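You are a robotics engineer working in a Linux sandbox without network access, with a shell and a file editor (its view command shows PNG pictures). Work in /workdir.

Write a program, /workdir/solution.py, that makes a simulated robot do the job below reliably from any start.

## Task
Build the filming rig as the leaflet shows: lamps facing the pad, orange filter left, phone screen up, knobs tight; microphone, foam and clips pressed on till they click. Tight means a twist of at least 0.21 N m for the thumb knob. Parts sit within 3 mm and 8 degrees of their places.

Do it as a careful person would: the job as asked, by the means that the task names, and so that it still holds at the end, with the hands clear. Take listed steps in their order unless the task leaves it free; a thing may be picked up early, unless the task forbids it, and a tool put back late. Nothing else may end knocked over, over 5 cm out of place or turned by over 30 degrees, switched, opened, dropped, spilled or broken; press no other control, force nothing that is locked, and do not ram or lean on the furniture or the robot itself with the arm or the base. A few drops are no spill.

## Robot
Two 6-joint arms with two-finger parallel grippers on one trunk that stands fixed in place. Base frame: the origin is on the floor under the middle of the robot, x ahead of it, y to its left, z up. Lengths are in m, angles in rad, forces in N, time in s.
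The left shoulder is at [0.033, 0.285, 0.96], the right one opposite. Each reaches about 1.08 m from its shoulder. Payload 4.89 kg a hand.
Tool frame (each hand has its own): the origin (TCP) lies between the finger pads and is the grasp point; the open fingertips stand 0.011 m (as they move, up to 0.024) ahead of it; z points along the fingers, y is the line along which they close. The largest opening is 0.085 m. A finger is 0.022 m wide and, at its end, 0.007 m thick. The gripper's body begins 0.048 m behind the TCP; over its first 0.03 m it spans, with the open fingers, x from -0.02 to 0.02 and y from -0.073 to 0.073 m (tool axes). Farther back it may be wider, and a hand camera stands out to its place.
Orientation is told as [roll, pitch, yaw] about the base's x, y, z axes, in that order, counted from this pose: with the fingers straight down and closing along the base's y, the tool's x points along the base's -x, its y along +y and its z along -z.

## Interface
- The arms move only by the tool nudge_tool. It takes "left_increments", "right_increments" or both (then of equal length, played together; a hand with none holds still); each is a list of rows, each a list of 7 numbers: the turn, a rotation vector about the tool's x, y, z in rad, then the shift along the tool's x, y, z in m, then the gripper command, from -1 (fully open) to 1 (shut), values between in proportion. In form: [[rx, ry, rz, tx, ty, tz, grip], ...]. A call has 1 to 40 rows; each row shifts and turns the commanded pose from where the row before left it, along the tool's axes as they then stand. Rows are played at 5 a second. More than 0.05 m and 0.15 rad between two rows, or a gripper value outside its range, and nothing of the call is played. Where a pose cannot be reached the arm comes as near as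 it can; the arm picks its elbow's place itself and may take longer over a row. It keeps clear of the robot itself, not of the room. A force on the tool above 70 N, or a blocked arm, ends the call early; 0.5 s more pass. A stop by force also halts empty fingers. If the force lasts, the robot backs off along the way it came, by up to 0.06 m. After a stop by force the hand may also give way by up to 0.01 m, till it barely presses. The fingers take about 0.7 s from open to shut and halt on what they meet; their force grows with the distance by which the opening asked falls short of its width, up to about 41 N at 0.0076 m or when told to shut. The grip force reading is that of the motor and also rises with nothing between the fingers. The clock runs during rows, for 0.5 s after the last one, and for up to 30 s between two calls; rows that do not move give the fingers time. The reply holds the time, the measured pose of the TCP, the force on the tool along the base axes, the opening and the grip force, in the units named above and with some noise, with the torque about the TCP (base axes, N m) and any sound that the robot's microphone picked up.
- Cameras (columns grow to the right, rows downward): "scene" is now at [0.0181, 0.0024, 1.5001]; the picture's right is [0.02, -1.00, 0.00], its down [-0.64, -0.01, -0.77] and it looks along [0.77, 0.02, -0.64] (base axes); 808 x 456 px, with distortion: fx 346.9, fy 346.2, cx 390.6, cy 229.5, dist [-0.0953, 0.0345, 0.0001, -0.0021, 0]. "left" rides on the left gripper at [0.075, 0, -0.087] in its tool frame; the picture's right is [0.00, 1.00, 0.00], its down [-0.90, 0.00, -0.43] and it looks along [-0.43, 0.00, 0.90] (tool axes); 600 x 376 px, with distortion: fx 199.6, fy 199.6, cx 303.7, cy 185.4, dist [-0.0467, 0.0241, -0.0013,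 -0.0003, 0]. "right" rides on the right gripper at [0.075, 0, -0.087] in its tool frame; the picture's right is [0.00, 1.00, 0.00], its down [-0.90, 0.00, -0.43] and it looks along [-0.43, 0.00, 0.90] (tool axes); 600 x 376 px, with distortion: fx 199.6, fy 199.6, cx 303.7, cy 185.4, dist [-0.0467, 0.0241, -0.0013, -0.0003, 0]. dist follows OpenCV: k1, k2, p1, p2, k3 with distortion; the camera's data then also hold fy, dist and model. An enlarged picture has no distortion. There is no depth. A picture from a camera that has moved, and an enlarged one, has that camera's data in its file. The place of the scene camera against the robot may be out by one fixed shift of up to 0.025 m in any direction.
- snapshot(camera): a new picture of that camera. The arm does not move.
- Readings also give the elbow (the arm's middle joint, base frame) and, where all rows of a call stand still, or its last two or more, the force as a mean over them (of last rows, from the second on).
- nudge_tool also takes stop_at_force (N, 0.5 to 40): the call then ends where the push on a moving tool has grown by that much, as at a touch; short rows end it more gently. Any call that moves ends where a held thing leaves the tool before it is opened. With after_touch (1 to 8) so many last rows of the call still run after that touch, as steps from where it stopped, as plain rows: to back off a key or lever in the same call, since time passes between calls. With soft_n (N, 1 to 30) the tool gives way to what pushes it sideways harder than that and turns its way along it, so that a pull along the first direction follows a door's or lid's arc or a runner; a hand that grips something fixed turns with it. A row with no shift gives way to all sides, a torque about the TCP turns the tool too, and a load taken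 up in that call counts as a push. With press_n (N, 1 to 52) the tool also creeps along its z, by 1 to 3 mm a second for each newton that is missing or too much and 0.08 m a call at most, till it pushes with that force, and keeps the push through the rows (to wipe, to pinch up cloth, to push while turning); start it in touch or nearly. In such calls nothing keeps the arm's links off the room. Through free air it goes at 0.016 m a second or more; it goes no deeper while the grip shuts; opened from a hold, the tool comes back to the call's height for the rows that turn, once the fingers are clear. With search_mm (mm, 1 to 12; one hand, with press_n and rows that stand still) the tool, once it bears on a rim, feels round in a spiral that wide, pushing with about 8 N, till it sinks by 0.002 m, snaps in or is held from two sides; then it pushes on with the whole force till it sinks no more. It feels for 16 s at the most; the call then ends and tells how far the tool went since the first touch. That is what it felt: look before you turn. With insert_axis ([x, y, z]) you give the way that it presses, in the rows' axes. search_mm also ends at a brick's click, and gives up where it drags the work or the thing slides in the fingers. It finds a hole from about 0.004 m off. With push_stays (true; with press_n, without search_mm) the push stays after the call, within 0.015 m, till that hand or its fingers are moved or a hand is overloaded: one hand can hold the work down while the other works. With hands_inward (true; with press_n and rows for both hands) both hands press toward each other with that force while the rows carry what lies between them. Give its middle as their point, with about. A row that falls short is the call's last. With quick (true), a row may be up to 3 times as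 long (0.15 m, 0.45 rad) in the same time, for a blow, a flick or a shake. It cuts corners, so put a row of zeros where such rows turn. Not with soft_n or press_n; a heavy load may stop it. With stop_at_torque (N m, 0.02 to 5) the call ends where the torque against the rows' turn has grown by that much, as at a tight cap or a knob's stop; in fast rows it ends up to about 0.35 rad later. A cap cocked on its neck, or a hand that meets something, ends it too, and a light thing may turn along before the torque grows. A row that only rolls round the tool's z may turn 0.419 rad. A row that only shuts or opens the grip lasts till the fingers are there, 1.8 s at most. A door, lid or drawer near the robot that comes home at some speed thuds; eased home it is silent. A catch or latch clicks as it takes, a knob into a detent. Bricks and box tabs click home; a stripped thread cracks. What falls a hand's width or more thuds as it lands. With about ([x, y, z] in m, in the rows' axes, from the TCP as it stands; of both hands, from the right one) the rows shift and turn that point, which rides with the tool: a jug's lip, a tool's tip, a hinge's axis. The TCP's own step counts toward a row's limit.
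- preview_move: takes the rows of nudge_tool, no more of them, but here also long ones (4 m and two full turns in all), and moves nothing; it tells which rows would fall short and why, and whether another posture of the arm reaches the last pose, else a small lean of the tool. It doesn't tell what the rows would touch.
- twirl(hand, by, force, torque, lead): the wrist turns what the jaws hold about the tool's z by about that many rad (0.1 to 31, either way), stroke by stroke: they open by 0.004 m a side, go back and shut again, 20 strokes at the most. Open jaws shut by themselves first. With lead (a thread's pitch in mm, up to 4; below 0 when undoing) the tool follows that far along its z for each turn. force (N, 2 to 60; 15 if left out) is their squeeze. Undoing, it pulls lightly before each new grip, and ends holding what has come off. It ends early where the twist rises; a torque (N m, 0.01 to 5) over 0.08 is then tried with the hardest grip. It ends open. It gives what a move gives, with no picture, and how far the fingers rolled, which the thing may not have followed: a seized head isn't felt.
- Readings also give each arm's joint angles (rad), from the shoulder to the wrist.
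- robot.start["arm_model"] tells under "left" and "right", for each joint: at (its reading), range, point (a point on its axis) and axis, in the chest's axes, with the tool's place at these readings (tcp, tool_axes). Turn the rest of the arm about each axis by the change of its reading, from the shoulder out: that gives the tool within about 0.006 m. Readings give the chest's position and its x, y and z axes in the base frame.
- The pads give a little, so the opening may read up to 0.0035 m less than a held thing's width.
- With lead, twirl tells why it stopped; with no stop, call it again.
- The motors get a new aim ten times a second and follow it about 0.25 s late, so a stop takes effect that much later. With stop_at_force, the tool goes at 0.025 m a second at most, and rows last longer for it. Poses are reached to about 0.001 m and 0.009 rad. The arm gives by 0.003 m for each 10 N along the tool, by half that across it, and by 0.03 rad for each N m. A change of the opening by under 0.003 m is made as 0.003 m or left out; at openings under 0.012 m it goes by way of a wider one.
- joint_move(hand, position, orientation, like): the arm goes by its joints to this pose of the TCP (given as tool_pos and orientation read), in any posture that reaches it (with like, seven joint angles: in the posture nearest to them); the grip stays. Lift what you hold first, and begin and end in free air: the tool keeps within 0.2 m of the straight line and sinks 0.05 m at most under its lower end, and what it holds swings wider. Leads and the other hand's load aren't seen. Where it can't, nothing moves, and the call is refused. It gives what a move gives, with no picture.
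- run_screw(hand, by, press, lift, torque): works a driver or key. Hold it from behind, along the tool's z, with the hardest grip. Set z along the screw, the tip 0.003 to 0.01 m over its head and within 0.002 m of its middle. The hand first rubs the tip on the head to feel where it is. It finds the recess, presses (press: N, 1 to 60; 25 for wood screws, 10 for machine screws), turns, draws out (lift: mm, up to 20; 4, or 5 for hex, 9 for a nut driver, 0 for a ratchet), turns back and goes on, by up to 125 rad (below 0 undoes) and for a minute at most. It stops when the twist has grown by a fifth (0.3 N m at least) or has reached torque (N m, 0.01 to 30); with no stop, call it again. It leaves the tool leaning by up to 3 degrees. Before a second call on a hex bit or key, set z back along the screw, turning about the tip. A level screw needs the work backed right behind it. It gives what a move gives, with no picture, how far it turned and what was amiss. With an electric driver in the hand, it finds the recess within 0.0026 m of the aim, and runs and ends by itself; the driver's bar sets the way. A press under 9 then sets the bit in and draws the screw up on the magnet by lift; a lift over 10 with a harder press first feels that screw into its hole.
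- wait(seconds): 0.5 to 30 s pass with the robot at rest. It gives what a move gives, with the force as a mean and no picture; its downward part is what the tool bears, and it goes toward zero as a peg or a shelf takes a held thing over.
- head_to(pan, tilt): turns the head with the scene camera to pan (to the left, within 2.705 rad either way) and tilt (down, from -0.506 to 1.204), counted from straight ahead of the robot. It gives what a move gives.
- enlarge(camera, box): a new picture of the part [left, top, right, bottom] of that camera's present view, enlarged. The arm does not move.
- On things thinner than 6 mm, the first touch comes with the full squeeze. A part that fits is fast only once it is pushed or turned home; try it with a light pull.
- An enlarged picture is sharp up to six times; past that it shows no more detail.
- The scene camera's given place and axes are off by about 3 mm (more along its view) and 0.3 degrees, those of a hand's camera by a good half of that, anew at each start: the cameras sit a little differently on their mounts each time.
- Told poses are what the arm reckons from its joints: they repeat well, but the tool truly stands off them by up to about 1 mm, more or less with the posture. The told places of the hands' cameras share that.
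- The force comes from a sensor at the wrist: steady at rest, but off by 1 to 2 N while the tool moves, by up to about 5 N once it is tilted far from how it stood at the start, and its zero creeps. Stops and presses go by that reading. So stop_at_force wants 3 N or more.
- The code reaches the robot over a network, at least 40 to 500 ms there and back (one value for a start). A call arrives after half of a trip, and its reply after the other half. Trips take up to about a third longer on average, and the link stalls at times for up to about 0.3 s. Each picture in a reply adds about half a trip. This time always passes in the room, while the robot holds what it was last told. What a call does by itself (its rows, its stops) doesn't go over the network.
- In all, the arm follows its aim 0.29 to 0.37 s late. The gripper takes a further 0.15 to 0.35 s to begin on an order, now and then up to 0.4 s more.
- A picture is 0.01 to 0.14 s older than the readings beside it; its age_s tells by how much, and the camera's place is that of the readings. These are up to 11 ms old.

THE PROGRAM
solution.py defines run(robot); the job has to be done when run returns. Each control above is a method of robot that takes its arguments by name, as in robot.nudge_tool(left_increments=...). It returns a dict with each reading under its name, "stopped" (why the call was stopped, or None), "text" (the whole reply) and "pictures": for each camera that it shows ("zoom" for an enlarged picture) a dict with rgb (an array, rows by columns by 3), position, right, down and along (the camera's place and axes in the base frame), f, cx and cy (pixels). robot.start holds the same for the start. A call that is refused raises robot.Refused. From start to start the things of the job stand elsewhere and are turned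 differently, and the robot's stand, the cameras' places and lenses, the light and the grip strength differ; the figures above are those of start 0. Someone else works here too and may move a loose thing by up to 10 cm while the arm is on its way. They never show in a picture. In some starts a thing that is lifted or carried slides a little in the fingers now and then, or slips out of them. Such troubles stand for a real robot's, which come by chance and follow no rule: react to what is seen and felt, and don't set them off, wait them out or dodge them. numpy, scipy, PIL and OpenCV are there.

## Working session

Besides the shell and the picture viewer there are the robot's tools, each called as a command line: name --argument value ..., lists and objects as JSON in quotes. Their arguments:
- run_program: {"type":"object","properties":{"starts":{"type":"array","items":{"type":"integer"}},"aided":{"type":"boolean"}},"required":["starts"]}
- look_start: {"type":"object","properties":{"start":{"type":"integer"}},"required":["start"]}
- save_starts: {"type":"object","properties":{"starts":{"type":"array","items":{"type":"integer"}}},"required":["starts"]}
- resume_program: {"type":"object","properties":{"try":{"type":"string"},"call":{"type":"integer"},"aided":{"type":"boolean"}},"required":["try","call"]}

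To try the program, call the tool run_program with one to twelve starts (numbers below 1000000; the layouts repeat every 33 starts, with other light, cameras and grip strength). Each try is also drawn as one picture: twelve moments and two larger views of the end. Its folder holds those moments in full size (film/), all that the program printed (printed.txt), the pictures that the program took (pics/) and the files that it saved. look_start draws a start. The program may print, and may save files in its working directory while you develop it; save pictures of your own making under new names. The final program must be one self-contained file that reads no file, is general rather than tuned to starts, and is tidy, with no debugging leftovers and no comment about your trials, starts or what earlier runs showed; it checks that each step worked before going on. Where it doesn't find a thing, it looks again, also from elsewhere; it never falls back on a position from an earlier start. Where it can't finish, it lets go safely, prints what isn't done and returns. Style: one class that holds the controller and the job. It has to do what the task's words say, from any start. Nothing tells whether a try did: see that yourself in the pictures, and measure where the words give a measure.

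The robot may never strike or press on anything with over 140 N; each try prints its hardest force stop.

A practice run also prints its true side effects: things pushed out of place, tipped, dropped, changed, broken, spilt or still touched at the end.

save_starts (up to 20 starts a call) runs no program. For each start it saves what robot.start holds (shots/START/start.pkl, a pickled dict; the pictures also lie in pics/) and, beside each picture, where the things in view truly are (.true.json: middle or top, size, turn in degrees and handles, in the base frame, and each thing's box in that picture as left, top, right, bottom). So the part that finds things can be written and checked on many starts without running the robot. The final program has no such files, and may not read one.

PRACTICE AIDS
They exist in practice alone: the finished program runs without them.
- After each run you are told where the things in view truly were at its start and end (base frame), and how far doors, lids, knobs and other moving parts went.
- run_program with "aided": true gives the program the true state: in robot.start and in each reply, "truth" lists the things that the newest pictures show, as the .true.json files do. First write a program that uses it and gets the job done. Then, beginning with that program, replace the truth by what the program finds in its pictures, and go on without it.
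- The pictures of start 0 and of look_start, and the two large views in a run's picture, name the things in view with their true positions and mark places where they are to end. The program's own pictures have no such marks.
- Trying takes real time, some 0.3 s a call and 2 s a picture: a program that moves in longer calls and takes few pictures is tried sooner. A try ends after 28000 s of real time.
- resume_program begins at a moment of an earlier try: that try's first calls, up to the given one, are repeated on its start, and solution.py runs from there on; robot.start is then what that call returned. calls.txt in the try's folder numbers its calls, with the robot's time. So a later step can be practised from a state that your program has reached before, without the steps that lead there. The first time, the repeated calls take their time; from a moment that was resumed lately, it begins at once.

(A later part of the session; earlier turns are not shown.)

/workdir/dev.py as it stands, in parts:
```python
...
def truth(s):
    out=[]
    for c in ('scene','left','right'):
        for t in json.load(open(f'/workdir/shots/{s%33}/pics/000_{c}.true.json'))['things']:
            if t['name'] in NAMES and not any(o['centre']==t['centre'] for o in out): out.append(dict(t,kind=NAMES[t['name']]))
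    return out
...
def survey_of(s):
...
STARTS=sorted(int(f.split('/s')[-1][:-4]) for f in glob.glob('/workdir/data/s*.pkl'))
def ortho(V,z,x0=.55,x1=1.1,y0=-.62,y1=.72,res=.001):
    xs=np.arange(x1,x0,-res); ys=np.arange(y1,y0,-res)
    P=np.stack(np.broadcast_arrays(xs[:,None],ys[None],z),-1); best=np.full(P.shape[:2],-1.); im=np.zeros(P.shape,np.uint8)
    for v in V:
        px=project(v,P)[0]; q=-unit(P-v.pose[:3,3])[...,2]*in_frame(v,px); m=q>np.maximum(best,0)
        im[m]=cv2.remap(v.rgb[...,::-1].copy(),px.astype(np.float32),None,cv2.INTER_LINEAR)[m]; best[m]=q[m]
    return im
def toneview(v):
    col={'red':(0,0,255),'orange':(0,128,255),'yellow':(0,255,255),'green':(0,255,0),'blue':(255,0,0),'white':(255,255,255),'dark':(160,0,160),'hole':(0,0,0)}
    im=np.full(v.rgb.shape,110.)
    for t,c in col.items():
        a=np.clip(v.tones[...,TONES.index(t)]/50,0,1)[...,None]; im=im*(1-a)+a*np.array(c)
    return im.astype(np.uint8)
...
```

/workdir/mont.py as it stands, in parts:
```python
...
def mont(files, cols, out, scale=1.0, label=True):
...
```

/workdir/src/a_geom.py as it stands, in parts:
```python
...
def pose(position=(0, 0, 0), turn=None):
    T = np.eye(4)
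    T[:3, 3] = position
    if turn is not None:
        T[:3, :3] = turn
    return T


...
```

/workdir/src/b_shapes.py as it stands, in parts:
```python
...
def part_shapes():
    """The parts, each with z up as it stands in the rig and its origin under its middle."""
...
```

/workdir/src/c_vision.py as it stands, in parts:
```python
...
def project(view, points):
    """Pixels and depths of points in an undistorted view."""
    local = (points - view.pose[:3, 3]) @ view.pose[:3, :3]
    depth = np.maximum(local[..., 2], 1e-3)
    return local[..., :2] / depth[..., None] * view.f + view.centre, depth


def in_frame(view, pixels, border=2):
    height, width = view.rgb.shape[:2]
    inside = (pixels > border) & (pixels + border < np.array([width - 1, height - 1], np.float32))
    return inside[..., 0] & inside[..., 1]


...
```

```bash
cd /workdir; cat src/e_find.py src/m_class.py dev.py findtest.py load.py solution.py util.py mont.py
```

```text
# ---------------------------------------------------------------- finding things

EDGE_WORTH = 10 * MM


def aspect(shape, sight):
    """Evenly drawn samples of the skin and the edges that show from that side, and what each kind adds up to."""
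    if sight not in shape.aspects:
        toward = unit(np.array(sight, float))
        front1, front2 = shape.face1 @ toward, shape.face2 @ toward
        outline = (front1 * front2 < 0) | shape.sharp & (np.maximum(front1, front2) > 0.02)
        lengths = shape.pitch * shape.weight * outline * np.linalg.norm(np.cross(shape.tangent, toward), axis=1)
        areas = (1.5 * shape.pitch) ** 2 * np.maximum(shape.skin_normal @ toward, 0)
        drawn = []
        for points, weights in ((shape.skin, areas), (shape.edge, EDGE_WORTH * lengths)):
            front = np.flatnonzero(weights)
            weights[front[hidden(shape, points[front], shape.middle + toward)]] = 0
            drawn += [np.searchsorted(np.cumsum(weights), (0.3 + 0.618034 * np.arange(250)) % 1 * weights.sum()), weights.sum()]
        shape.aspects[sight] = drawn
    return shape.aspects[sight]


def evidence(shape, poses, views, samples=250):
    """How much of the pictures each pose of the shape accounts for, and the most that it could.

    Matching tones count by their area and matching edges by their length.
    """
    gained, possible, seen = np.zeros((3, len(poses)))
    middles = place(poses, shape.middle)
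    for view in views:
        pixels, depth = project(view, middles)
        near = np.flatnonzero(in_frame(view, pixels, -0.6 * view.f * shape.radius / depth[:, None]))
        local = (inv(view.pose) @ poses[near]).astype(np.float32)
        sights = (6 * unit(inv(local)[:, :3, 3] - shape.middle)).round().astype(int)
        _, first, groups = np.unique(sights @ [1, 16, 256], return_index=True, return_inverse=True)
        for group, sight in enumerate(sights[first]):
            members = groups == group
            skin, area, edge, length = aspect(shape, tuple(sight))
            skin, edge = skin[:samples // 2], edge[:samples]
            turn, count = local[members, :3, :3].transpose(1, 0, 2), len(skin)
            x, y, z = turn @ np.vstack([shape.skin[skin], shape.edge[edge]]).T.astype(np.float32) + local[members, :3, 3].T[..., None]
            x, y = x / np.maximum(z, 0.01), y / np.maximum(z, 0.01)
            column, row = ((view.f * u + (float(middle) + 0.5)).astype(np.int32) for u, middle in zip((x, y), view.centre))
            height, width = view.free.shape
            shown = (column > 0) & (column < width) & (row > 0) & (row < height)
            cells = (row * width + column) * shown
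            free = view.free.take(cells) & shown
            dx, dy, dz = turn @ shape.tangent[edge].T.astype(np.float32)
            dx, dy = dx - x[:, count:] * dz, dy - y[:, count:] * dz
            grain = view.grain.reshape(-1, 2).take(cells[:, count:], 0)
            aligned = (grain[..., 0] * (dx * dx - dy * dy) + grain[..., 1] * 2 * dx * dy) / (dx * dx + dy * dy + 1e-6)
            tones = view.tones.take(cells[:, :count] * len(TONES) + shape.skin_tone[skin])
            gained[near[members]] += (area / 50 * np.mean(tones * free[:, :count], 1)
                                      + length * np.mean((aligned - 0.2) * free[:, count:], 1))
            possible[near[members]] += area * free[:, :count].mean(1) + 0.8 * length * free[:, count:].mean(1)
            seen[near[members]] += shown.mean(1)
    return gained / (seen + 0.3), possible / (seen + 0.3)


def likely_spots(views, tone, size, area, count):
    """Places within the area (lowest and highest x, y) where the views show a patch of that tone and size."""
    cell = 2.5 * MM
    grid = np.stack(np.meshgrid(np.arange(area[0][0], area[1][0], cell), np.arange(area[0][1], area[1][1], cell),
                                [MAT + 0.015], indexing="ij"), -1)[:, :, 0]
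    total, seen = np.zeros((2,) + grid.shape[:2], np.float32)
    for view in views:
        pixels = project(view, grid)[0]
        shown = in_frame(view, pixels)
        column, row = pixels[shown].round().astype(int).T
        total[shown] += np.maximum(view.tones[row, column, TONES.index(tone)], 0) / 50 * view.free[row, column]
        seen += shown
    total = cv2.GaussianBlur(total / np.maximum(seen, 1), (0, 0), 0.4 * size / cell)
    spots, least = [], max(0.15 * total.max(), 0.002)
    while len(spots) < count and total.max() > least:
        spots.append(grid[np.unravel_index(total.argmax(), total.shape)])
        total[np.linalg.norm(grid - spots[-1], axis=-1) < size] = 0
    return spots


def resting(shape, turns, spots, ground):
    """Poses with these rotations that have their middles over the spots and rest at that height."""
    poses = np.tile(np.eye(4), (len(turns), 1, 1))
    poses[:, :3, :3] = turns
    poses[:, :2, 3] = (np.asarray(spots)[..., :3] - turns @ shape.middle)[:, :2]
    poses[:, 2, 3] = ground - (turns[:, 2] @ shape.corners.T).min(1)
    return poses


def ways_to_lie(ups, step):
    """Rotations that bring one of these directions of a shape upward, at every step of the compass."""
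    return np.array([rot(Z * np.radians(yaw)) @ turn_onto(up, Z) for up in ups for yaw in range(0, 360, step)])


def scatter(shape, poses, steps=5):
    """The poses, each shifted to every point of a level grid."""
    offsets = max(3 * MM, shape.radius / 15) * np.array([(x, y, 0) for x, y in product(range(-steps, steps + 1), repeat=2)
                                                         if x * x + y * y <= steps * (steps + 1)])
    return shifted(np.repeat(poses[:, None], len(offsets), 1), offsets).reshape(-1, 4, 4)


def distinct(shape, poses, scores, count):
    """The best poses, of which no two are alike."""
    marks = place(poses, shape.middle + shape.radius * np.eye(3))
    scores, chosen = scores.copy(), []
    while len(chosen) < count and scores.max() > -np.inf:
        chosen.append(scores.argmax())
        scores[np.abs(marks - marks[chosen[-1]]).max((1, 2)) < 0.3 * shape.radius] = -np.inf
    return poses[chosen]


def climb(shape, poses, views, lean, keep):
    """Picks the best of many guesses and improves them by random trial; gives the best few."""
    random = np.random.default_rng(1)
    scores = np.concatenate([evidence(shape, part, views, 40)[0] for part in np.array_split(poses, len(poses) // 20000 + 1)])
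    best = np.argsort(-scores)[:3000]
    poses = distinct(shape, poses[best], scores[best], 80)
    stride = max(2.5 * MM, shape.radius / 20)
    for scale, count in ((1, 50), (1, 30), (0.7, 20), (0.5, 15), (0.35, keep), (0.2, keep)):
        tries = 2400 // max(len(poses), 20)
        moves = random.normal(size=(len(poses), tries, 6)) * scale * [stride, stride, 3 * MM, lean, lean, stride / shape.radius]
        moves[:, 0] = 0
        trial = np.repeat(poses[:, None], tries, 1)
        middles = place(trial, shape.middle) + moves[..., :3]
        trial[..., :3, :3] = rot(moves[..., 3:].reshape(-1, 3)).reshape(-1, tries, 3, 3) @ trial[..., :3, :3]
        trial[..., :3, 3] = middles - trial[..., :3, :3] @ shape.middle
        scores = evidence(shape, trial.reshape(-1, 4, 4), views, 90)[0].reshape(-1, tries)
        poses = distinct(shape, trial[np.arange(len(poses)), scores.argmax(1)], scores.max(1), count)
    return poses


def showing(views, shape, T):
    """The views that show most of the shape at that pose."""
    shares = [in_frame(view, project(view, place(T, shape.edge[::5]))[0]).mean() for view in views]
    return [views[k] for k in np.argsort(shares)[::-1][:4] if shares[k] > 0.3 * max(shares)]


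def best_fit(shape, guesses, views, lean=0.1, keep=6):
    """The pose that the views bear out best, starting from the guesses; with what it accounts for and its share."""
    fits = []
    for T in climb(shape, guesses, views, lean, keep):
        near = showing(views, shape, T)
        if near:
            T = refine(shape, T, near, [0.004] * 3 + [0.5 * lean + 0.003] * 2 + [0.1])[0]
            gained, possible = evidence(shape, T[None], near)
            fits.append((T, gained[0], gained[0] / max(possible[0], 1e-9)))
    return max(fits, key=lambda fit: fit[1], default=(guesses[0], 0.0, 0.0))


# ---------------------------------------------------------------- the robot and its job

PARKED = {name: pose((0.42, -0.42 * side, 1.1), DOWN) for name, side in SIDE.items()}


class Trouble(Exception):
    """A step did not work out."""


class RigBuilder:
    """Controls the robot and does the job."""

    def __init__(self, robot):
        self.robot, self.reply = robot, robot.start
        self.shapes = part_shapes()
        self.things, self.fixtures, self.hands = [], [], {}
        self.wall = 0.65
        for name in SIDE:
            hand = self.hands[name] = Record(name=name, gap=FULL_OPEN, load=None, lens=robot.start["pictures"][name])
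            hand.aim = self.measured(hand)
            hand.mount = hand.told_mount = inv(hand.aim) @ told_pose(hand.lens)

    # ------------------------------------------------------------ moving

    def reading(self, hand, name):
        return np.array(self.reply[f"{hand.name}_{name}"], float)

    def measured(self, hand):
        turn = Rotation.from_euler("xyz", self.reading(hand, "orientation")).as_matrix()
        return pose(self.reading(hand, "tool_pos"), turn @ DOWN)

    def play(self, hand, poses, rest=2, **options):
        """Sends the hand through the poses and lets it come to rest. Tells whether it went all the way."""
        chain = np.array([hand.aim, *poses] + [poses[-1] if len(poses) else hand.aim] * rest)
        steps = inv(chain[:-1]) @ chain[1:]
        rows = np.c_[rotvec(steps[:, :3, :3]), steps[:, :3, 3], np.full(len(steps), 1 - 2 * hand.gap / FULL_OPEN)]
        for chunk in np.array_split(rows.round(7), -(-len(rows) // 40)):
            self.reply = self.robot.nudge_tool(**{hand.name + "_increments": chunk.tolist()}, **options)
            if self.reply["stopped"]:
                break
        here = self.measured(hand)
        miss = np.linalg.norm(here[:3, 3] - chain[-1, :3, 3])
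        hand.aim = here if self.reply["stopped"] or miss > 1.5 * MM else chain[-1]
        return not self.reply["stopped"] and miss < 4 * MM

    def set_gap(self, hand, gap):
        hand.gap = float(np.clip(gap, 0, FULL_OPEN))
        self.play(hand, [], 1)

    def opening(self, hand):
        return float(np.clip(self.reading(hand, "opening"), 0, FULL_OPEN))

    def clearance(self, hand, poses, balls, ignore=()):
        """For each pose, how near the arm and the balls that ride on its tool come to anything."""
        links = arm_at(hand.name, joints_of(hand.name, poses)[0])[1]
        points = np.concatenate([place(poses, balls[:, :3]), links], 1)
        radii = np.r_[balls[:, 3], np.full(links.shape[1], LINK_RADIUS)]
        gaps = np.minimum((np.minimum(points[..., 2] - TABLE, self.wall - points[..., 1]) - radii).min(1), 0.05)
        middles = place(poses, HAND_MIDDLE)
        extent = np.max(np.linalg.norm(balls[:, :3] - HAND_MIDDLE, axis=1) + balls[:, 3])
        for thing in self.things + self.fixtures:
            if thing is hand.load or any(thing is other for other in ignore):
                continue
            near = gap_to(thing.shape, thing.pose, middles, extent) < 0.05
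            gaps[near] = np.minimum(gaps[near], gap_to(thing.shape, thing.pose, points[near], radii).min(1))
            gaps = np.minimum(gaps, gap_to(thing.shape, thing.pose, links, LINK_RADIUS).min(1))
        return gaps

    def outline(self, hand):
        """Balls that cover the hand as it is now, with what it holds."""
        balls = hand_balls(self.opening(hand))
        return np.vstack([balls, part_balls(hand.load.shape, hand.hold)]) if hand.load else balls

    def route(self, hand, goal):
        """A way to the goal that rises, swings over all things and sinks again; None if there is none."""
        balls = self.outline(hand)

        def ramps(T):
            least = min(self.clearance(hand, T[None], balls)[0] - 1.5 * MM, 10 * MM)
            for height in (0, 0.03, 0.07, 0.12, 0.18, 0.26):
                poses = np.concatenate([T[None], line(T, raised(hand.name, T, height), 0.025)]) if height else T[None]
                if self.clearance(hand, poses, balls).min() >= least:
                    yield height, poses

        ups, downs = list(ramps(hand.aim)), list(ramps(goal))
        for (_, up), (_, down) in sorted(product(ups, downs), key=lambda pair: pair[0][0] + pair[1][0]):
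            across = swing(hand.name, up[-1], down[-1])
            checked = np.concatenate([up[-1:], across])
            lowest = (place(checked, balls[:, :3])[..., 2] - balls[:, 3]).min()
            if lowest > TABLE + 0.065 and self.clearance(hand, checked, balls).min() > 0.018:
                return np.concatenate([up[1:], across, down[::-1][1:]])
        return None

    def travel(self, hand, goal):
        """Takes the hand to the goal through free air, with the other hand out of its way."""
        for other in self.hands.values():
            if other is not hand and np.linalg.norm(other.aim[:3, 3] - PARKED[other.name][:3, 3]) > 0.02:
                self.follow(other, PARKED[other.name])
        self.follow(hand, goal)

    def follow(self, hand, goal):
        way = self.route(hand, goal)
        if way is None:
            raise Trouble("no free way for the arm")
        if not self.play(hand, way):
            raise Trouble("the arm was held up on its way")

    # ------------------------------------------------------------ looking

    def shoot(self, hand, point, radius):
        """An enlarged picture of the surroundings of a point, from where the hand is."""
        lens = hand.lens
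        seen = place(inv(hand.aim @ hand.mount), point)
        ray = seen[:2] / seen[2]
        middle = lens["f"] * ray * (1 + lens["dist"][0] * (ray @ ray) + lens["dist"][1] * (ray @ ray) ** 2)
        size = np.array(lens["rgb"].shape[1::-1])
        half = size / 2 * np.clip(2 * lens["f"] * radius / seen[2] / size[1], 0.167, 1)
        middle = np.clip(middle + [lens["cx"], lens["cy"]], half, size - half)
        picture = self.robot.enlarge(camera=hand.name, box=np.r_[middle - half, middle + half].tolist())["pictures"]["zoom"]
        tool = told_pose(picture) @ inv(hand.told_mount)
        view = make_view(picture, tool @ hand.mount)
        view.tool = tool
        return view

    def vantages(self, hand, point, distance, sight, upright=0.0):
        """Tool poses from which the camera sees the point along about that sight, best first.

        With upright the picture's long side is kept across the table.
        """
        leans = [rot(np.radians(lean) * rot(Z * np.radians(way)) @ X)
                 for lean in (0, 10, 20, 30, 40, 50) for way in (range(0, 360, 30) if lean else [0])]
        ray = hand.mount[:3, :3] @ unit(np.array([0, -0.33, 1]))
        spins = rot(np.radians(np.arange(0, 360, 20))[:, None] * Z) @ DOWN @ turn_onto(ray, Z)
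        poses = np.tile(np.eye(4), (len(leans) * len(spins), 1, 1))
        poses[:, :3, :3] = (np.array(leans)[:, None] @ spins).reshape(-1, 3, 3)
        sights = poses[:, :3, :3] @ ray
        poses[:, :3, 3] = point - distance * sights - poses[:, :3, :3] @ hand.mount[:3, 3]
        journey = np.abs(joints_of(hand.name, poses)[0] - joints_of(hand.name, hand.aim)[0]).max(1)
        cost = angle(sights, sight) + 0.1 * journey + upright * np.abs(poses[:, 0, 1])
        order = np.argsort(cost)
        poses = poses[order[reach_room(hand.name, poses[order]) > 0.005]]
        for batch in np.array_split(poses, len(poses) // 40 + 1):
            yield from batch[self.clearance(hand, batch, self.outline(hand)) > 0.02]

    def survey(self):
        """Overlapping pictures of the whole working area."""
        views = []
        for name, columns in (("right", (-0.44, -0.2, 0.04)), ("left", (0.27, 0.5))):
            hand = self.hands[name]
            for row, x in enumerate((0.66, 0.82, 0.98)):
                for y in columns[::(-1) ** row]:
                    point = np.array([x, y, TABLE])
                    self.travel(hand, next(self.vantages(hand, point, 0.4, -Z, 0.7)))
                    views.append(self.shoot(hand, point, 0.14))
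        return views
import sys; sys.path.insert(0,'/workdir')
import load
from load import *
import pickle,glob,json,time
from mont import mont
NAMES={'rig base':'base','linen stage pad':'pad','shoe lamp':'lamp','lamp battery':'battery','orange lamp filter':'orange filter','blue lamp filter':'blue filter','rig upright':'upright','phone bridge':'bridge','phone':'phone','microphone':'microphone','foam windshield':'foam','thumb knob':'knob','phone clip':'clip'}
def truth(s):
    out=[]
    for c in ('scene','left','right'):
        for t in json.load(open(f'/workdir/shots/{s%33}/pics/000_{c}.true.json'))['things']:
            if t['name'] in NAMES and not any(o['centre']==t['centre'] for o in out): out.append(dict(t,kind=NAMES[t['name']]))
    return out
def view_of(v,cam=None):
    w=make_view(dict(rgb=v['rgb'],f=v['f'],cx=v['centre'][0]+.5,cy=v['centre'][1]+.5),v['pose'] if cam is None else cam); w.tool=v['tool']; return w
def overlay(view,things,scale=1,labels=()):
    im=cv2.resize(view.rgb[...,::-1],None,fx=scale,fy=scale,interpolation=cv2.INTER_CUBIC)
    for sh,T in things:
        i=visible_edges(sh,T,view)
        for u,v in (project(view,place(T,sh.edge[i]))[0]+.5)*scale-.5: cv2.circle(im,(int(u*8),int(v*8)),5,(0,255,0),-1,cv2.LINE_AA,3)
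    return im
_tips=None
def survey_of(s):
    global _tips
    _tips=_tips or fixture_shapes()['fingertips']
    d=pickle.load(open(f'/workdir/data/s{s}.pkl','rb')); M={}
    for h in SIDE:
        v=view_of(d[h]['pics'][0]); T,_=refine(_tips,v.tool,[v],[.003]*3+[.004]*3,reaches=(5,4,3,2,1.2,.7,.4)); M[h]=inv(T)@v.pose
    V=[]
    for i,v in enumerate(d['survey']):
        h='right' if i<9 else 'left'; w=view_of(v,v['tool']@M[h]); w.hand=h; V.append(w)
    return V
STARTS=sorted(int(f.split('/s')[-1][:-4]) for f in glob.glob('/workdir/data/s*.pkl'))
def ortho(V,z,x0=.55,x1=1.1,y0=-.62,y1=.72,res=.001):
    xs=np.arange(x1,x0,-res); ys=np.arange(y1,y0,-res)
    P=np.stack(np.broadcast_arrays(xs[:,None],ys[None],z),-1); best=np.full(P.shape[:2],-1.); im=np.zeros(P.shape,np.uint8)
    for v in V:
        px=project(v,P)[0]; q=-unit(P-v.pose[:3,3])[...,2]*in_frame(v,px); m=q>np.maximum(best,0)
        im[m]=cv2.remap(v.rgb[...,::-1].copy(),px.astype(np.float32),None,cv2.INTER_LINEAR)[m]; best[m]=q[m]
    return im
def toneview(v):
    col={'red':(0,0,255),'orange':(0,128,255),'yellow':(0,255,255),'green':(0,255,0),'blue':(255,0,0),'white':(255,255,255),'dark':(160,0,160),'hole':(0,0,0)}
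    im=np.full(v.rgb.shape,110.)
    for t,c in col.items():
        a=np.clip(v.tones[...,TONES.index(t)]/50,0,1)[...,None]; im=im*(1-a)+a*np.array(c)
    return im.astype(np.uint8)
def grainview(v):
    g=v.grain; h=np.dstack([(np.arctan2(g[...,1],g[...,0])+np.pi)*90/np.pi,np.full(g.shape[:2],255),np.linalg.norm(g,axis=2)*255]).astype(np.uint8); return cv2.cvtColor(h,cv2.COLOR_HSV2BGR)
from dev import *
SH={**part_shapes(),**fixture_shapes()}
UPS={'left tray':[Z],'right tray':[Z],'base':[Z],'bridge':[Z,-Z],'phone':[Z],'pad':[Z],'upright':[Z],'microphone':[Z,X],'orange filter':[Z,X],'blue filter':[Z,X],'clip':[Z,-Z,X],'foam':[Z,-Z,X],'battery':[Z,-Z,X,Y],'lamp':[Z,-Z,X,-X,Y,-Y],'knob':[Z,-Z,X]}
CNT={'upright':2,'clip':2,'battery':2,'lamp':2,'knob':2}
SIG={'base':'slate','bridge':'red','phone':'black','pad':'red','upright':'steel','microphone':'black','orange filter':'orange','blue filter':'blue','clip':'yellow','foam':'red','battery':'green','lamp':'dark','knob':'dark'}
def find_all(V):
    out=[]
    def add(kind,G,lean):
        t0=time.time(); sh=SH[kind]; T,g,q=best_fit(sh,scatter(sh,G),V,lean)
        for v in V: cover(v,sh.solids[1:] if kind=='base' or kind.endswith('tray') else sh.solids,T)
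        out.append((kind,T,q,time.time()-t0)); return T
    R=np.array([rot(Z*a) for a in np.linspace(-.2,.2,5)])
    for kind,ar in (('left tray',((.6,.15),(1.05,.65))),('right tray',((.6,-.55),(1.05,-.05)))):
        add(kind,np.concatenate([resting(SH[kind],R,p,TABLE) for p in likely_spots(V,'felt',.1,ar,4)]),0)
    c=np.array([o[1][:3,3] for o in out]); mid=c.mean(0)
    area=(c.min(0)[:2]-[.22,.3],c.max(0)[:2]+[.28,.3])
    add('leaflet',np.concatenate([resting(SH['leaflet'],R,mid+[dx,dy,0],TABLE) for dx in (.29,.35,.41) for dy in (-.1,-.03,.04,.1)]),0)
    for kind,ups in list(UPS.items())[2:]:
        sh=SH[kind]
        for n in range(CNT.get(kind,1)):
            R=ways_to_lie(ups,10 if sh.radius>0.05 else 15); sp=likely_spots(V,SIG[kind],0.8*sh.radius,area,4)
            if kind=='upright': sp=[place(out[n][1],[.12,(-.1,.1)[n],0])]
            if kind=='microphone': sp.append(place(out[1][1],[.11,-.09,0]))
            if kind.endswith('filter'): sp.append(place(out[int(kind[0]=='b')][1],[-.035,.015 if kind[0]=='b' else -.015,0]))
            G=np.concatenate([resting(sh,R,p,TABLE if kind=='base' else MAT-.002) for p in sp])
            add(kind,G,0 if kind=='base' else 0.1)
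    return out
if __name__=='__main__':
  for s in map(int,sys.argv[1:]):
    V=survey_of(s); out=find_all(V); tr=truth(s); txt=[]
    for kind,T,q,dt in out:
        c=place(T,SH[kind].middle); m=[t for t in tr if t['kind']==kind]; tilt=np.degrees(angle(T[:3,2],Z))
        if not m: txt.append('%s %.2f'%(kind[:5],q)); continue
        t=min(m,key=lambda t:np.linalg.norm(c-t['centre'])); e=np.linalg.norm(c-t['centre'])*1000
        dy=(np.degrees(np.arctan2(T[1,0],T[0,0]))-t['yaw']+90)%180-90 if kind in('battery','clip','bridge','pad','phone') else (np.degrees(np.arctan2(T[1,0],T[0,0]))-t['yaw']+180)%360-180 if kind in('lamp','base') else 0
        bad=(e>6 or abs(tilt-t['tilt'])>10 or abs(dy)>6 and t['tilt']<45) and not(len(m)<CNT.get(kind,1) and e>50)
        txt.append('%s %.2f'%(kind[:5],q)+(' [!! e%.0f tilt %.0f/%d dy %.0f]'%(e,tilt,t['tilt'],dy) if bad else ''))
    print(s,'t=%.0f'%sum(o[3] for o in out),', '.join(txt),flush=True)
    pickle.dump(out,open(f'data/f{s}.pkl','wb'))
import glob as _g
SRC=''.join(open(f).read() for f in sorted(_g.glob('/workdir/src/*.py')))
import linecache; linecache.cache['rig']=(len(SRC),None,SRC.splitlines(True),'rig')
exec(compile(SRC,'rig','exec'))
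np.set_printoptions(precision=2,suppress=True,linewidth=170)
import sys,os; sys.path.insert(0,'/workdir')
from load import *
import pickle
def run(robot):
    b=RigBuilder(robot); out={}
    start=int(os.getcwd().split('start')[-1])
    def strip(v): return dict(rgb=v.rgb,pose=v.pose,f=v.f,centre=v.centre,tool=v.tool)
    for n,h in b.hands.items():
        b.travel(h,pose((0.62,-0.3*SIDE[n],1.05),DOWN))
        out[n]=dict(mount=h.mount,pics=[])
        for w in (0.085,0.02):
            b.set_gap(h,w); b.play(h,[],2)
            v=strip(b.shoot(h,place(h.aim,[0,0,-0.002]),0.04 if w>0.05 else 0.02)); v['w']=b.reading(h,'opening'); out[n]['pics'].append(v)
        b.set_gap(h,0.085)
    out['survey']=[strip(v) for v in b.survey()]
    os.makedirs('/workdir/data',exist_ok=True)
    pickle.dump(out,open(f'/workdir/data/s{start}.pkl','wb'))
import json,cv2,glob,numpy as np
def loadpic(f):
    d=json.load(open(f[:-4]+'.json')); d={k:(np.array(v) if isinstance(v,list) else v) for k,v in d.items()}
    d['rgb']=np.ascontiguousarray(cv2.imread(f)[...,::-1]); return d
import sys, cv2, numpy as np
def mont(files, cols, out, scale=1.0, label=True):
    ims=[cv2.imread(f) if isinstance(f,str) else f for f in files]
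    h=max(i.shape[0] for i in ims); w=max(i.shape[1] for i in ims)
    rows=(len(ims)+cols-1)//cols
    M=np.zeros((rows*h,cols*w,3),np.uint8)
    for k,i in enumerate(ims):
        i=i.copy()
        if label and isinstance(files[k],str):
            t='/'.join(files[k].split('/')[-3::2])
            cv2.putText(i,t,(4,16),0,0.5,(0,0,0),3);cv2.putText(i,t,(4,16),0,0.5,(0,255,255),1)
        M[(k//cols)*h:(k//cols)*h+i.shape[0],(k%cols)*w:(k%cols)*w+i.shape[1]]=i
    if scale!=1: M=cv2.resize(M,None,fx=scale,fy=scale,interpolation=cv2.INTER_AREA if scale<1 else cv2.INTER_CUBIC)
    cv2.imwrite(out,M)
if __name__=='__main__':
    mont(sys.argv[4:],int(sys.argv[2]),sys.argv[1],float(sys.argv[3]))
```

View /workdir/start0/pics/000_scene.png

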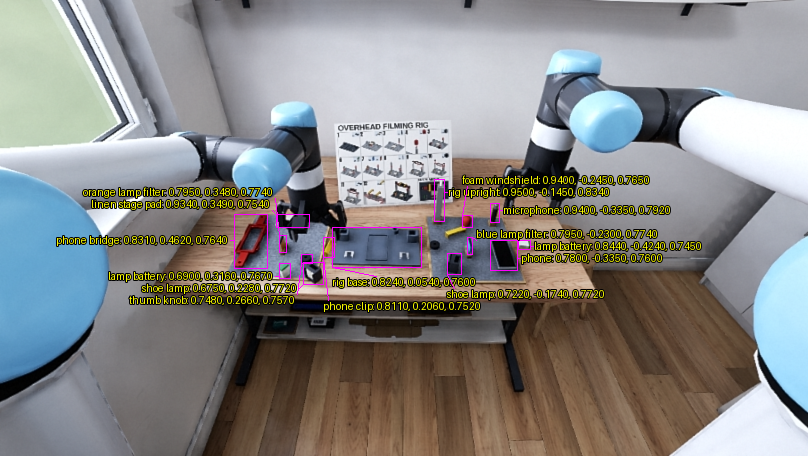

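```bash
cd /workdir; ls -lat tmp | head -70; ls runs
```

```text
total 203660
-rw-r--r--  1 agent agent    980913 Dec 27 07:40 a.png
drwxr-xr-x 10 agent agent      4096 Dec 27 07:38 ..
-rw-r--r--  1 agent agent      3188 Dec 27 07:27 bundle.pkl
drwxr-xr-x  2 agent agent      4096 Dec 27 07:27 .
-rw-r--r--  1 agent agent       602 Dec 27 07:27 init.pkl
-rw-r--r--  1 agent agent   1657766 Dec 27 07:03 b.png
-rw-r--r--  1 agent agent   4754099 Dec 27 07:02 grip.pkl
-rw-r--r--  1 agent agent 128349033 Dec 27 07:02 close.pkl
-rw-r--r--  1 agent agent   3487402 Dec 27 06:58 c0_clipU.png
-rw-r--r--  1 agent agent   3178185 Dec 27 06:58 c7_bridge.png
-rw-r--r--  1 agent agent   3201398 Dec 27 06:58 c7_clip.png
-rw-r--r--  1 agent agent   2557681 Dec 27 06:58 c7_lampB.png
-rw-r--r--  1 agent agent   2492257 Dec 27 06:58 c7_lampA.png
-rw-r--r--  1 agent agent   3156416 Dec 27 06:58 c2_pad.png
-rw-r--r--  1 agent agent   3301109 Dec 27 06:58 c2_knob.png
-rw-r--r--  1 agent agent   2863937 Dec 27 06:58 c2_bridgeB.png
-rw-r--r--  1 agent agent   2605606 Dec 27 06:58 c2_bridgeA.png
-rw-r--r--  1 agent agent   3034994 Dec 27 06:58 c2_bridge.png
-rw-r--r--  1 agent agent   2318068 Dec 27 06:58 c2_bat.png
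-rw-r--r--  1 agent agent   2252779 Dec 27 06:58 c2_shoeL.png
-rw-r--r--  1 agent agent   2071580 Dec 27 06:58 c2_uprt.png
-rw-r--r--  1 agent agent   1756741 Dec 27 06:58 c2_stud.png
-rw-r--r--  1 agent agent   3430293 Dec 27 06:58 c2_phone.png
-rw-r--r--  1 agent agent   3460941 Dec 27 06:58 c2_mic.png
-rw-r--r--  1 agent agent   2714043 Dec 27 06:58 c2_foam.png
-rw-r--r--  1 agent agent   3259484 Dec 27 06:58 c2_filter.png
-rw-r--r--  1 agent agent   3185340 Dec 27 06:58 c2_lamp.png
-rw-r--r--  1 agent agent   2505670 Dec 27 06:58 c2_base.png
-rw-r--r--  1 agent agent   2446525 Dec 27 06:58 c2_ring.png
-rw-r--r--  1 agent agent   2830085 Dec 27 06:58 c2_sockR.png
-rw-r--r--  1 agent agent   2695390 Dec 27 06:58 c2_shoeR.png
-rw-r--r--  1 agent agent   1837566 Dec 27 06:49 leaf.png
-rw-r--r--  1 agent agent   3131219 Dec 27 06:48 rooms2.png
-rw-r--r--  1 agent agent   2968846 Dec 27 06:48 rooms.png
003_start0
004_start0
005_start0
006_start1
006_start2
006_start3
006_start4
007_start0
007_start2
007_start7
008_start0
008_start2
008_start7
009_start2
010_start0
010_start10
010_start26
010_start7
011_start10
011_start11
011_start13
011_start15
011_start19
011_start21
011_start23
011_start29
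011_start4
011_start7
```

View /workdir/tmp/leaf.png

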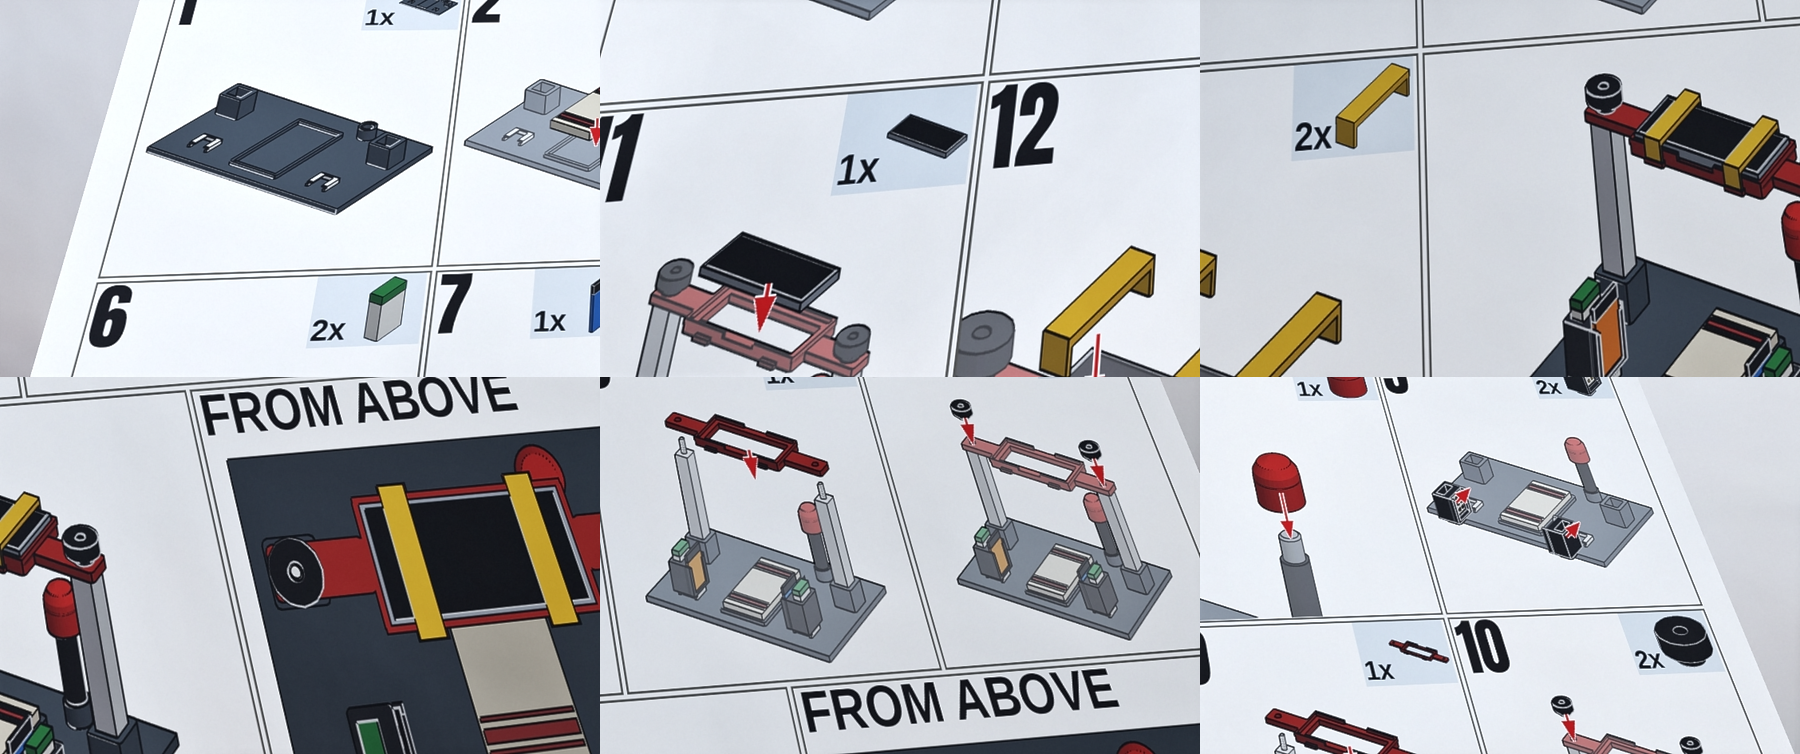

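View /workdir/tmp/c2_lamp.png

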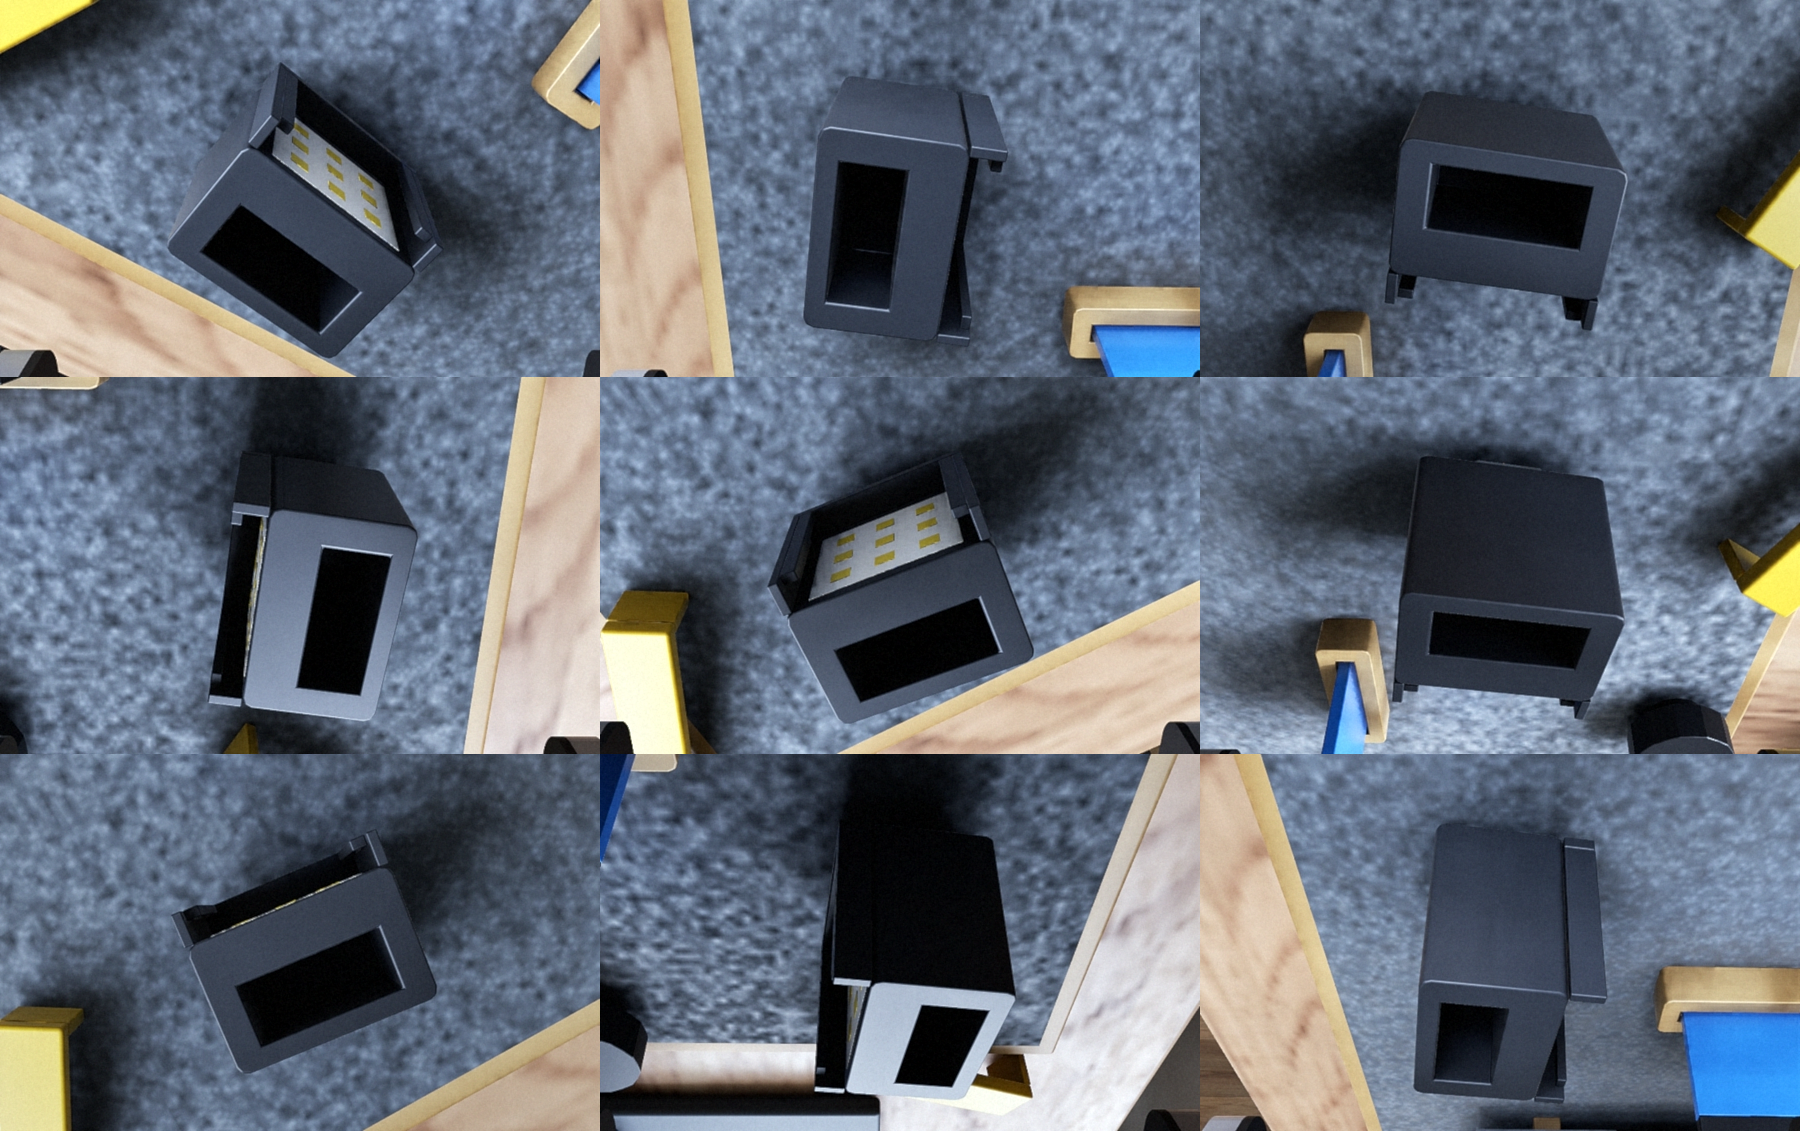

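```bash
cd /workdir; export OMP_NUM_THREADS=1 OPENBLAS_NUM_THREADS=1; cat > /tmp/t.py <<'E'
import sys; sys.path.insert(0,'/workdir')
from dev import *
ims=[]
for s in (0,19,7,26):
    V=survey_of(s); im=ortho(V,0.765,x0=.6,x1=1.05,y0=-.5,y1=.6,res=.0012)
    ims.append(im)
mont(ims,2,'tmp/a.png')
E
python /tmp/t.py
```

```text
(no output)
```

View /workdir/tmp/a.png

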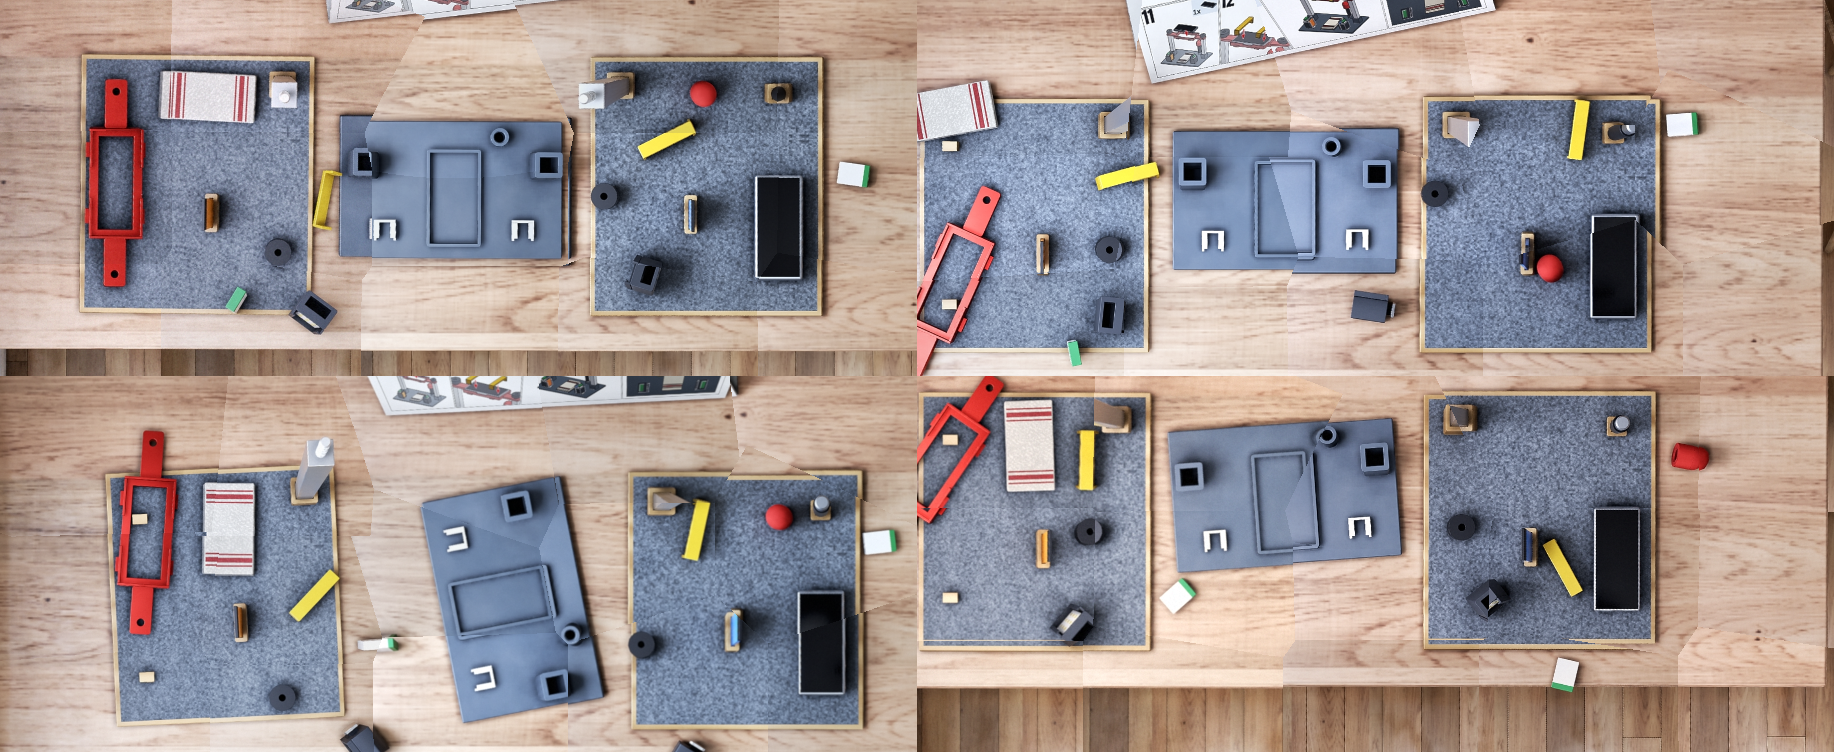

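```bash
cd /workdir; export OMP_NUM_THREADS=1 OPENBLAS_NUM_THREADS=1; cat > /tmp/t.py <<'E'
import sys; sys.path.insert(0,'/workdir')
from dev import *
SH=part_shapes()
crops=[];c2=[];c3=[]
for s in STARTS:
    V=survey_of(s)
    for t in truth(s):
        if t['kind']!='lamp': continue
        c=np.array(t['centre'])
        best=max(V,key=lambda v:(in_frame(v,project(v,c)[0],45))*1-np.linalg.norm(v.pose[:3,3]-c))
        u,w=project(best,c)[0].astype(int)
        def crop(im): return cv2.copyMakeBorder(im,70,70,70,70,0)[w:w+140,u:u+140]
        crops.append(crop(best.rgb[...,::-1]))
        L=np.log(best.rgb.astype(np.float32).mean(2)+30)
        d=np.abs(cv2.GaussianBlur(L,(0,0),1.0)-cv2.GaussianBlur(L,(0,0),1.8))
        r=cv2.medianBlur((np.clip(d*8000,0,255)).astype(np.uint8),9)
        c2.append(crop(np.dstack([r]*3)))
        c3.append(crop(toneview(best)))
print(len(crops))
mont(crops[:12]+c2[:12]+c3[:12]+crops[12:24]+c2[12:24]+c3[12:24],12,'tmp/a.png')
E
python /tmp/t.py
```

```text
24
```

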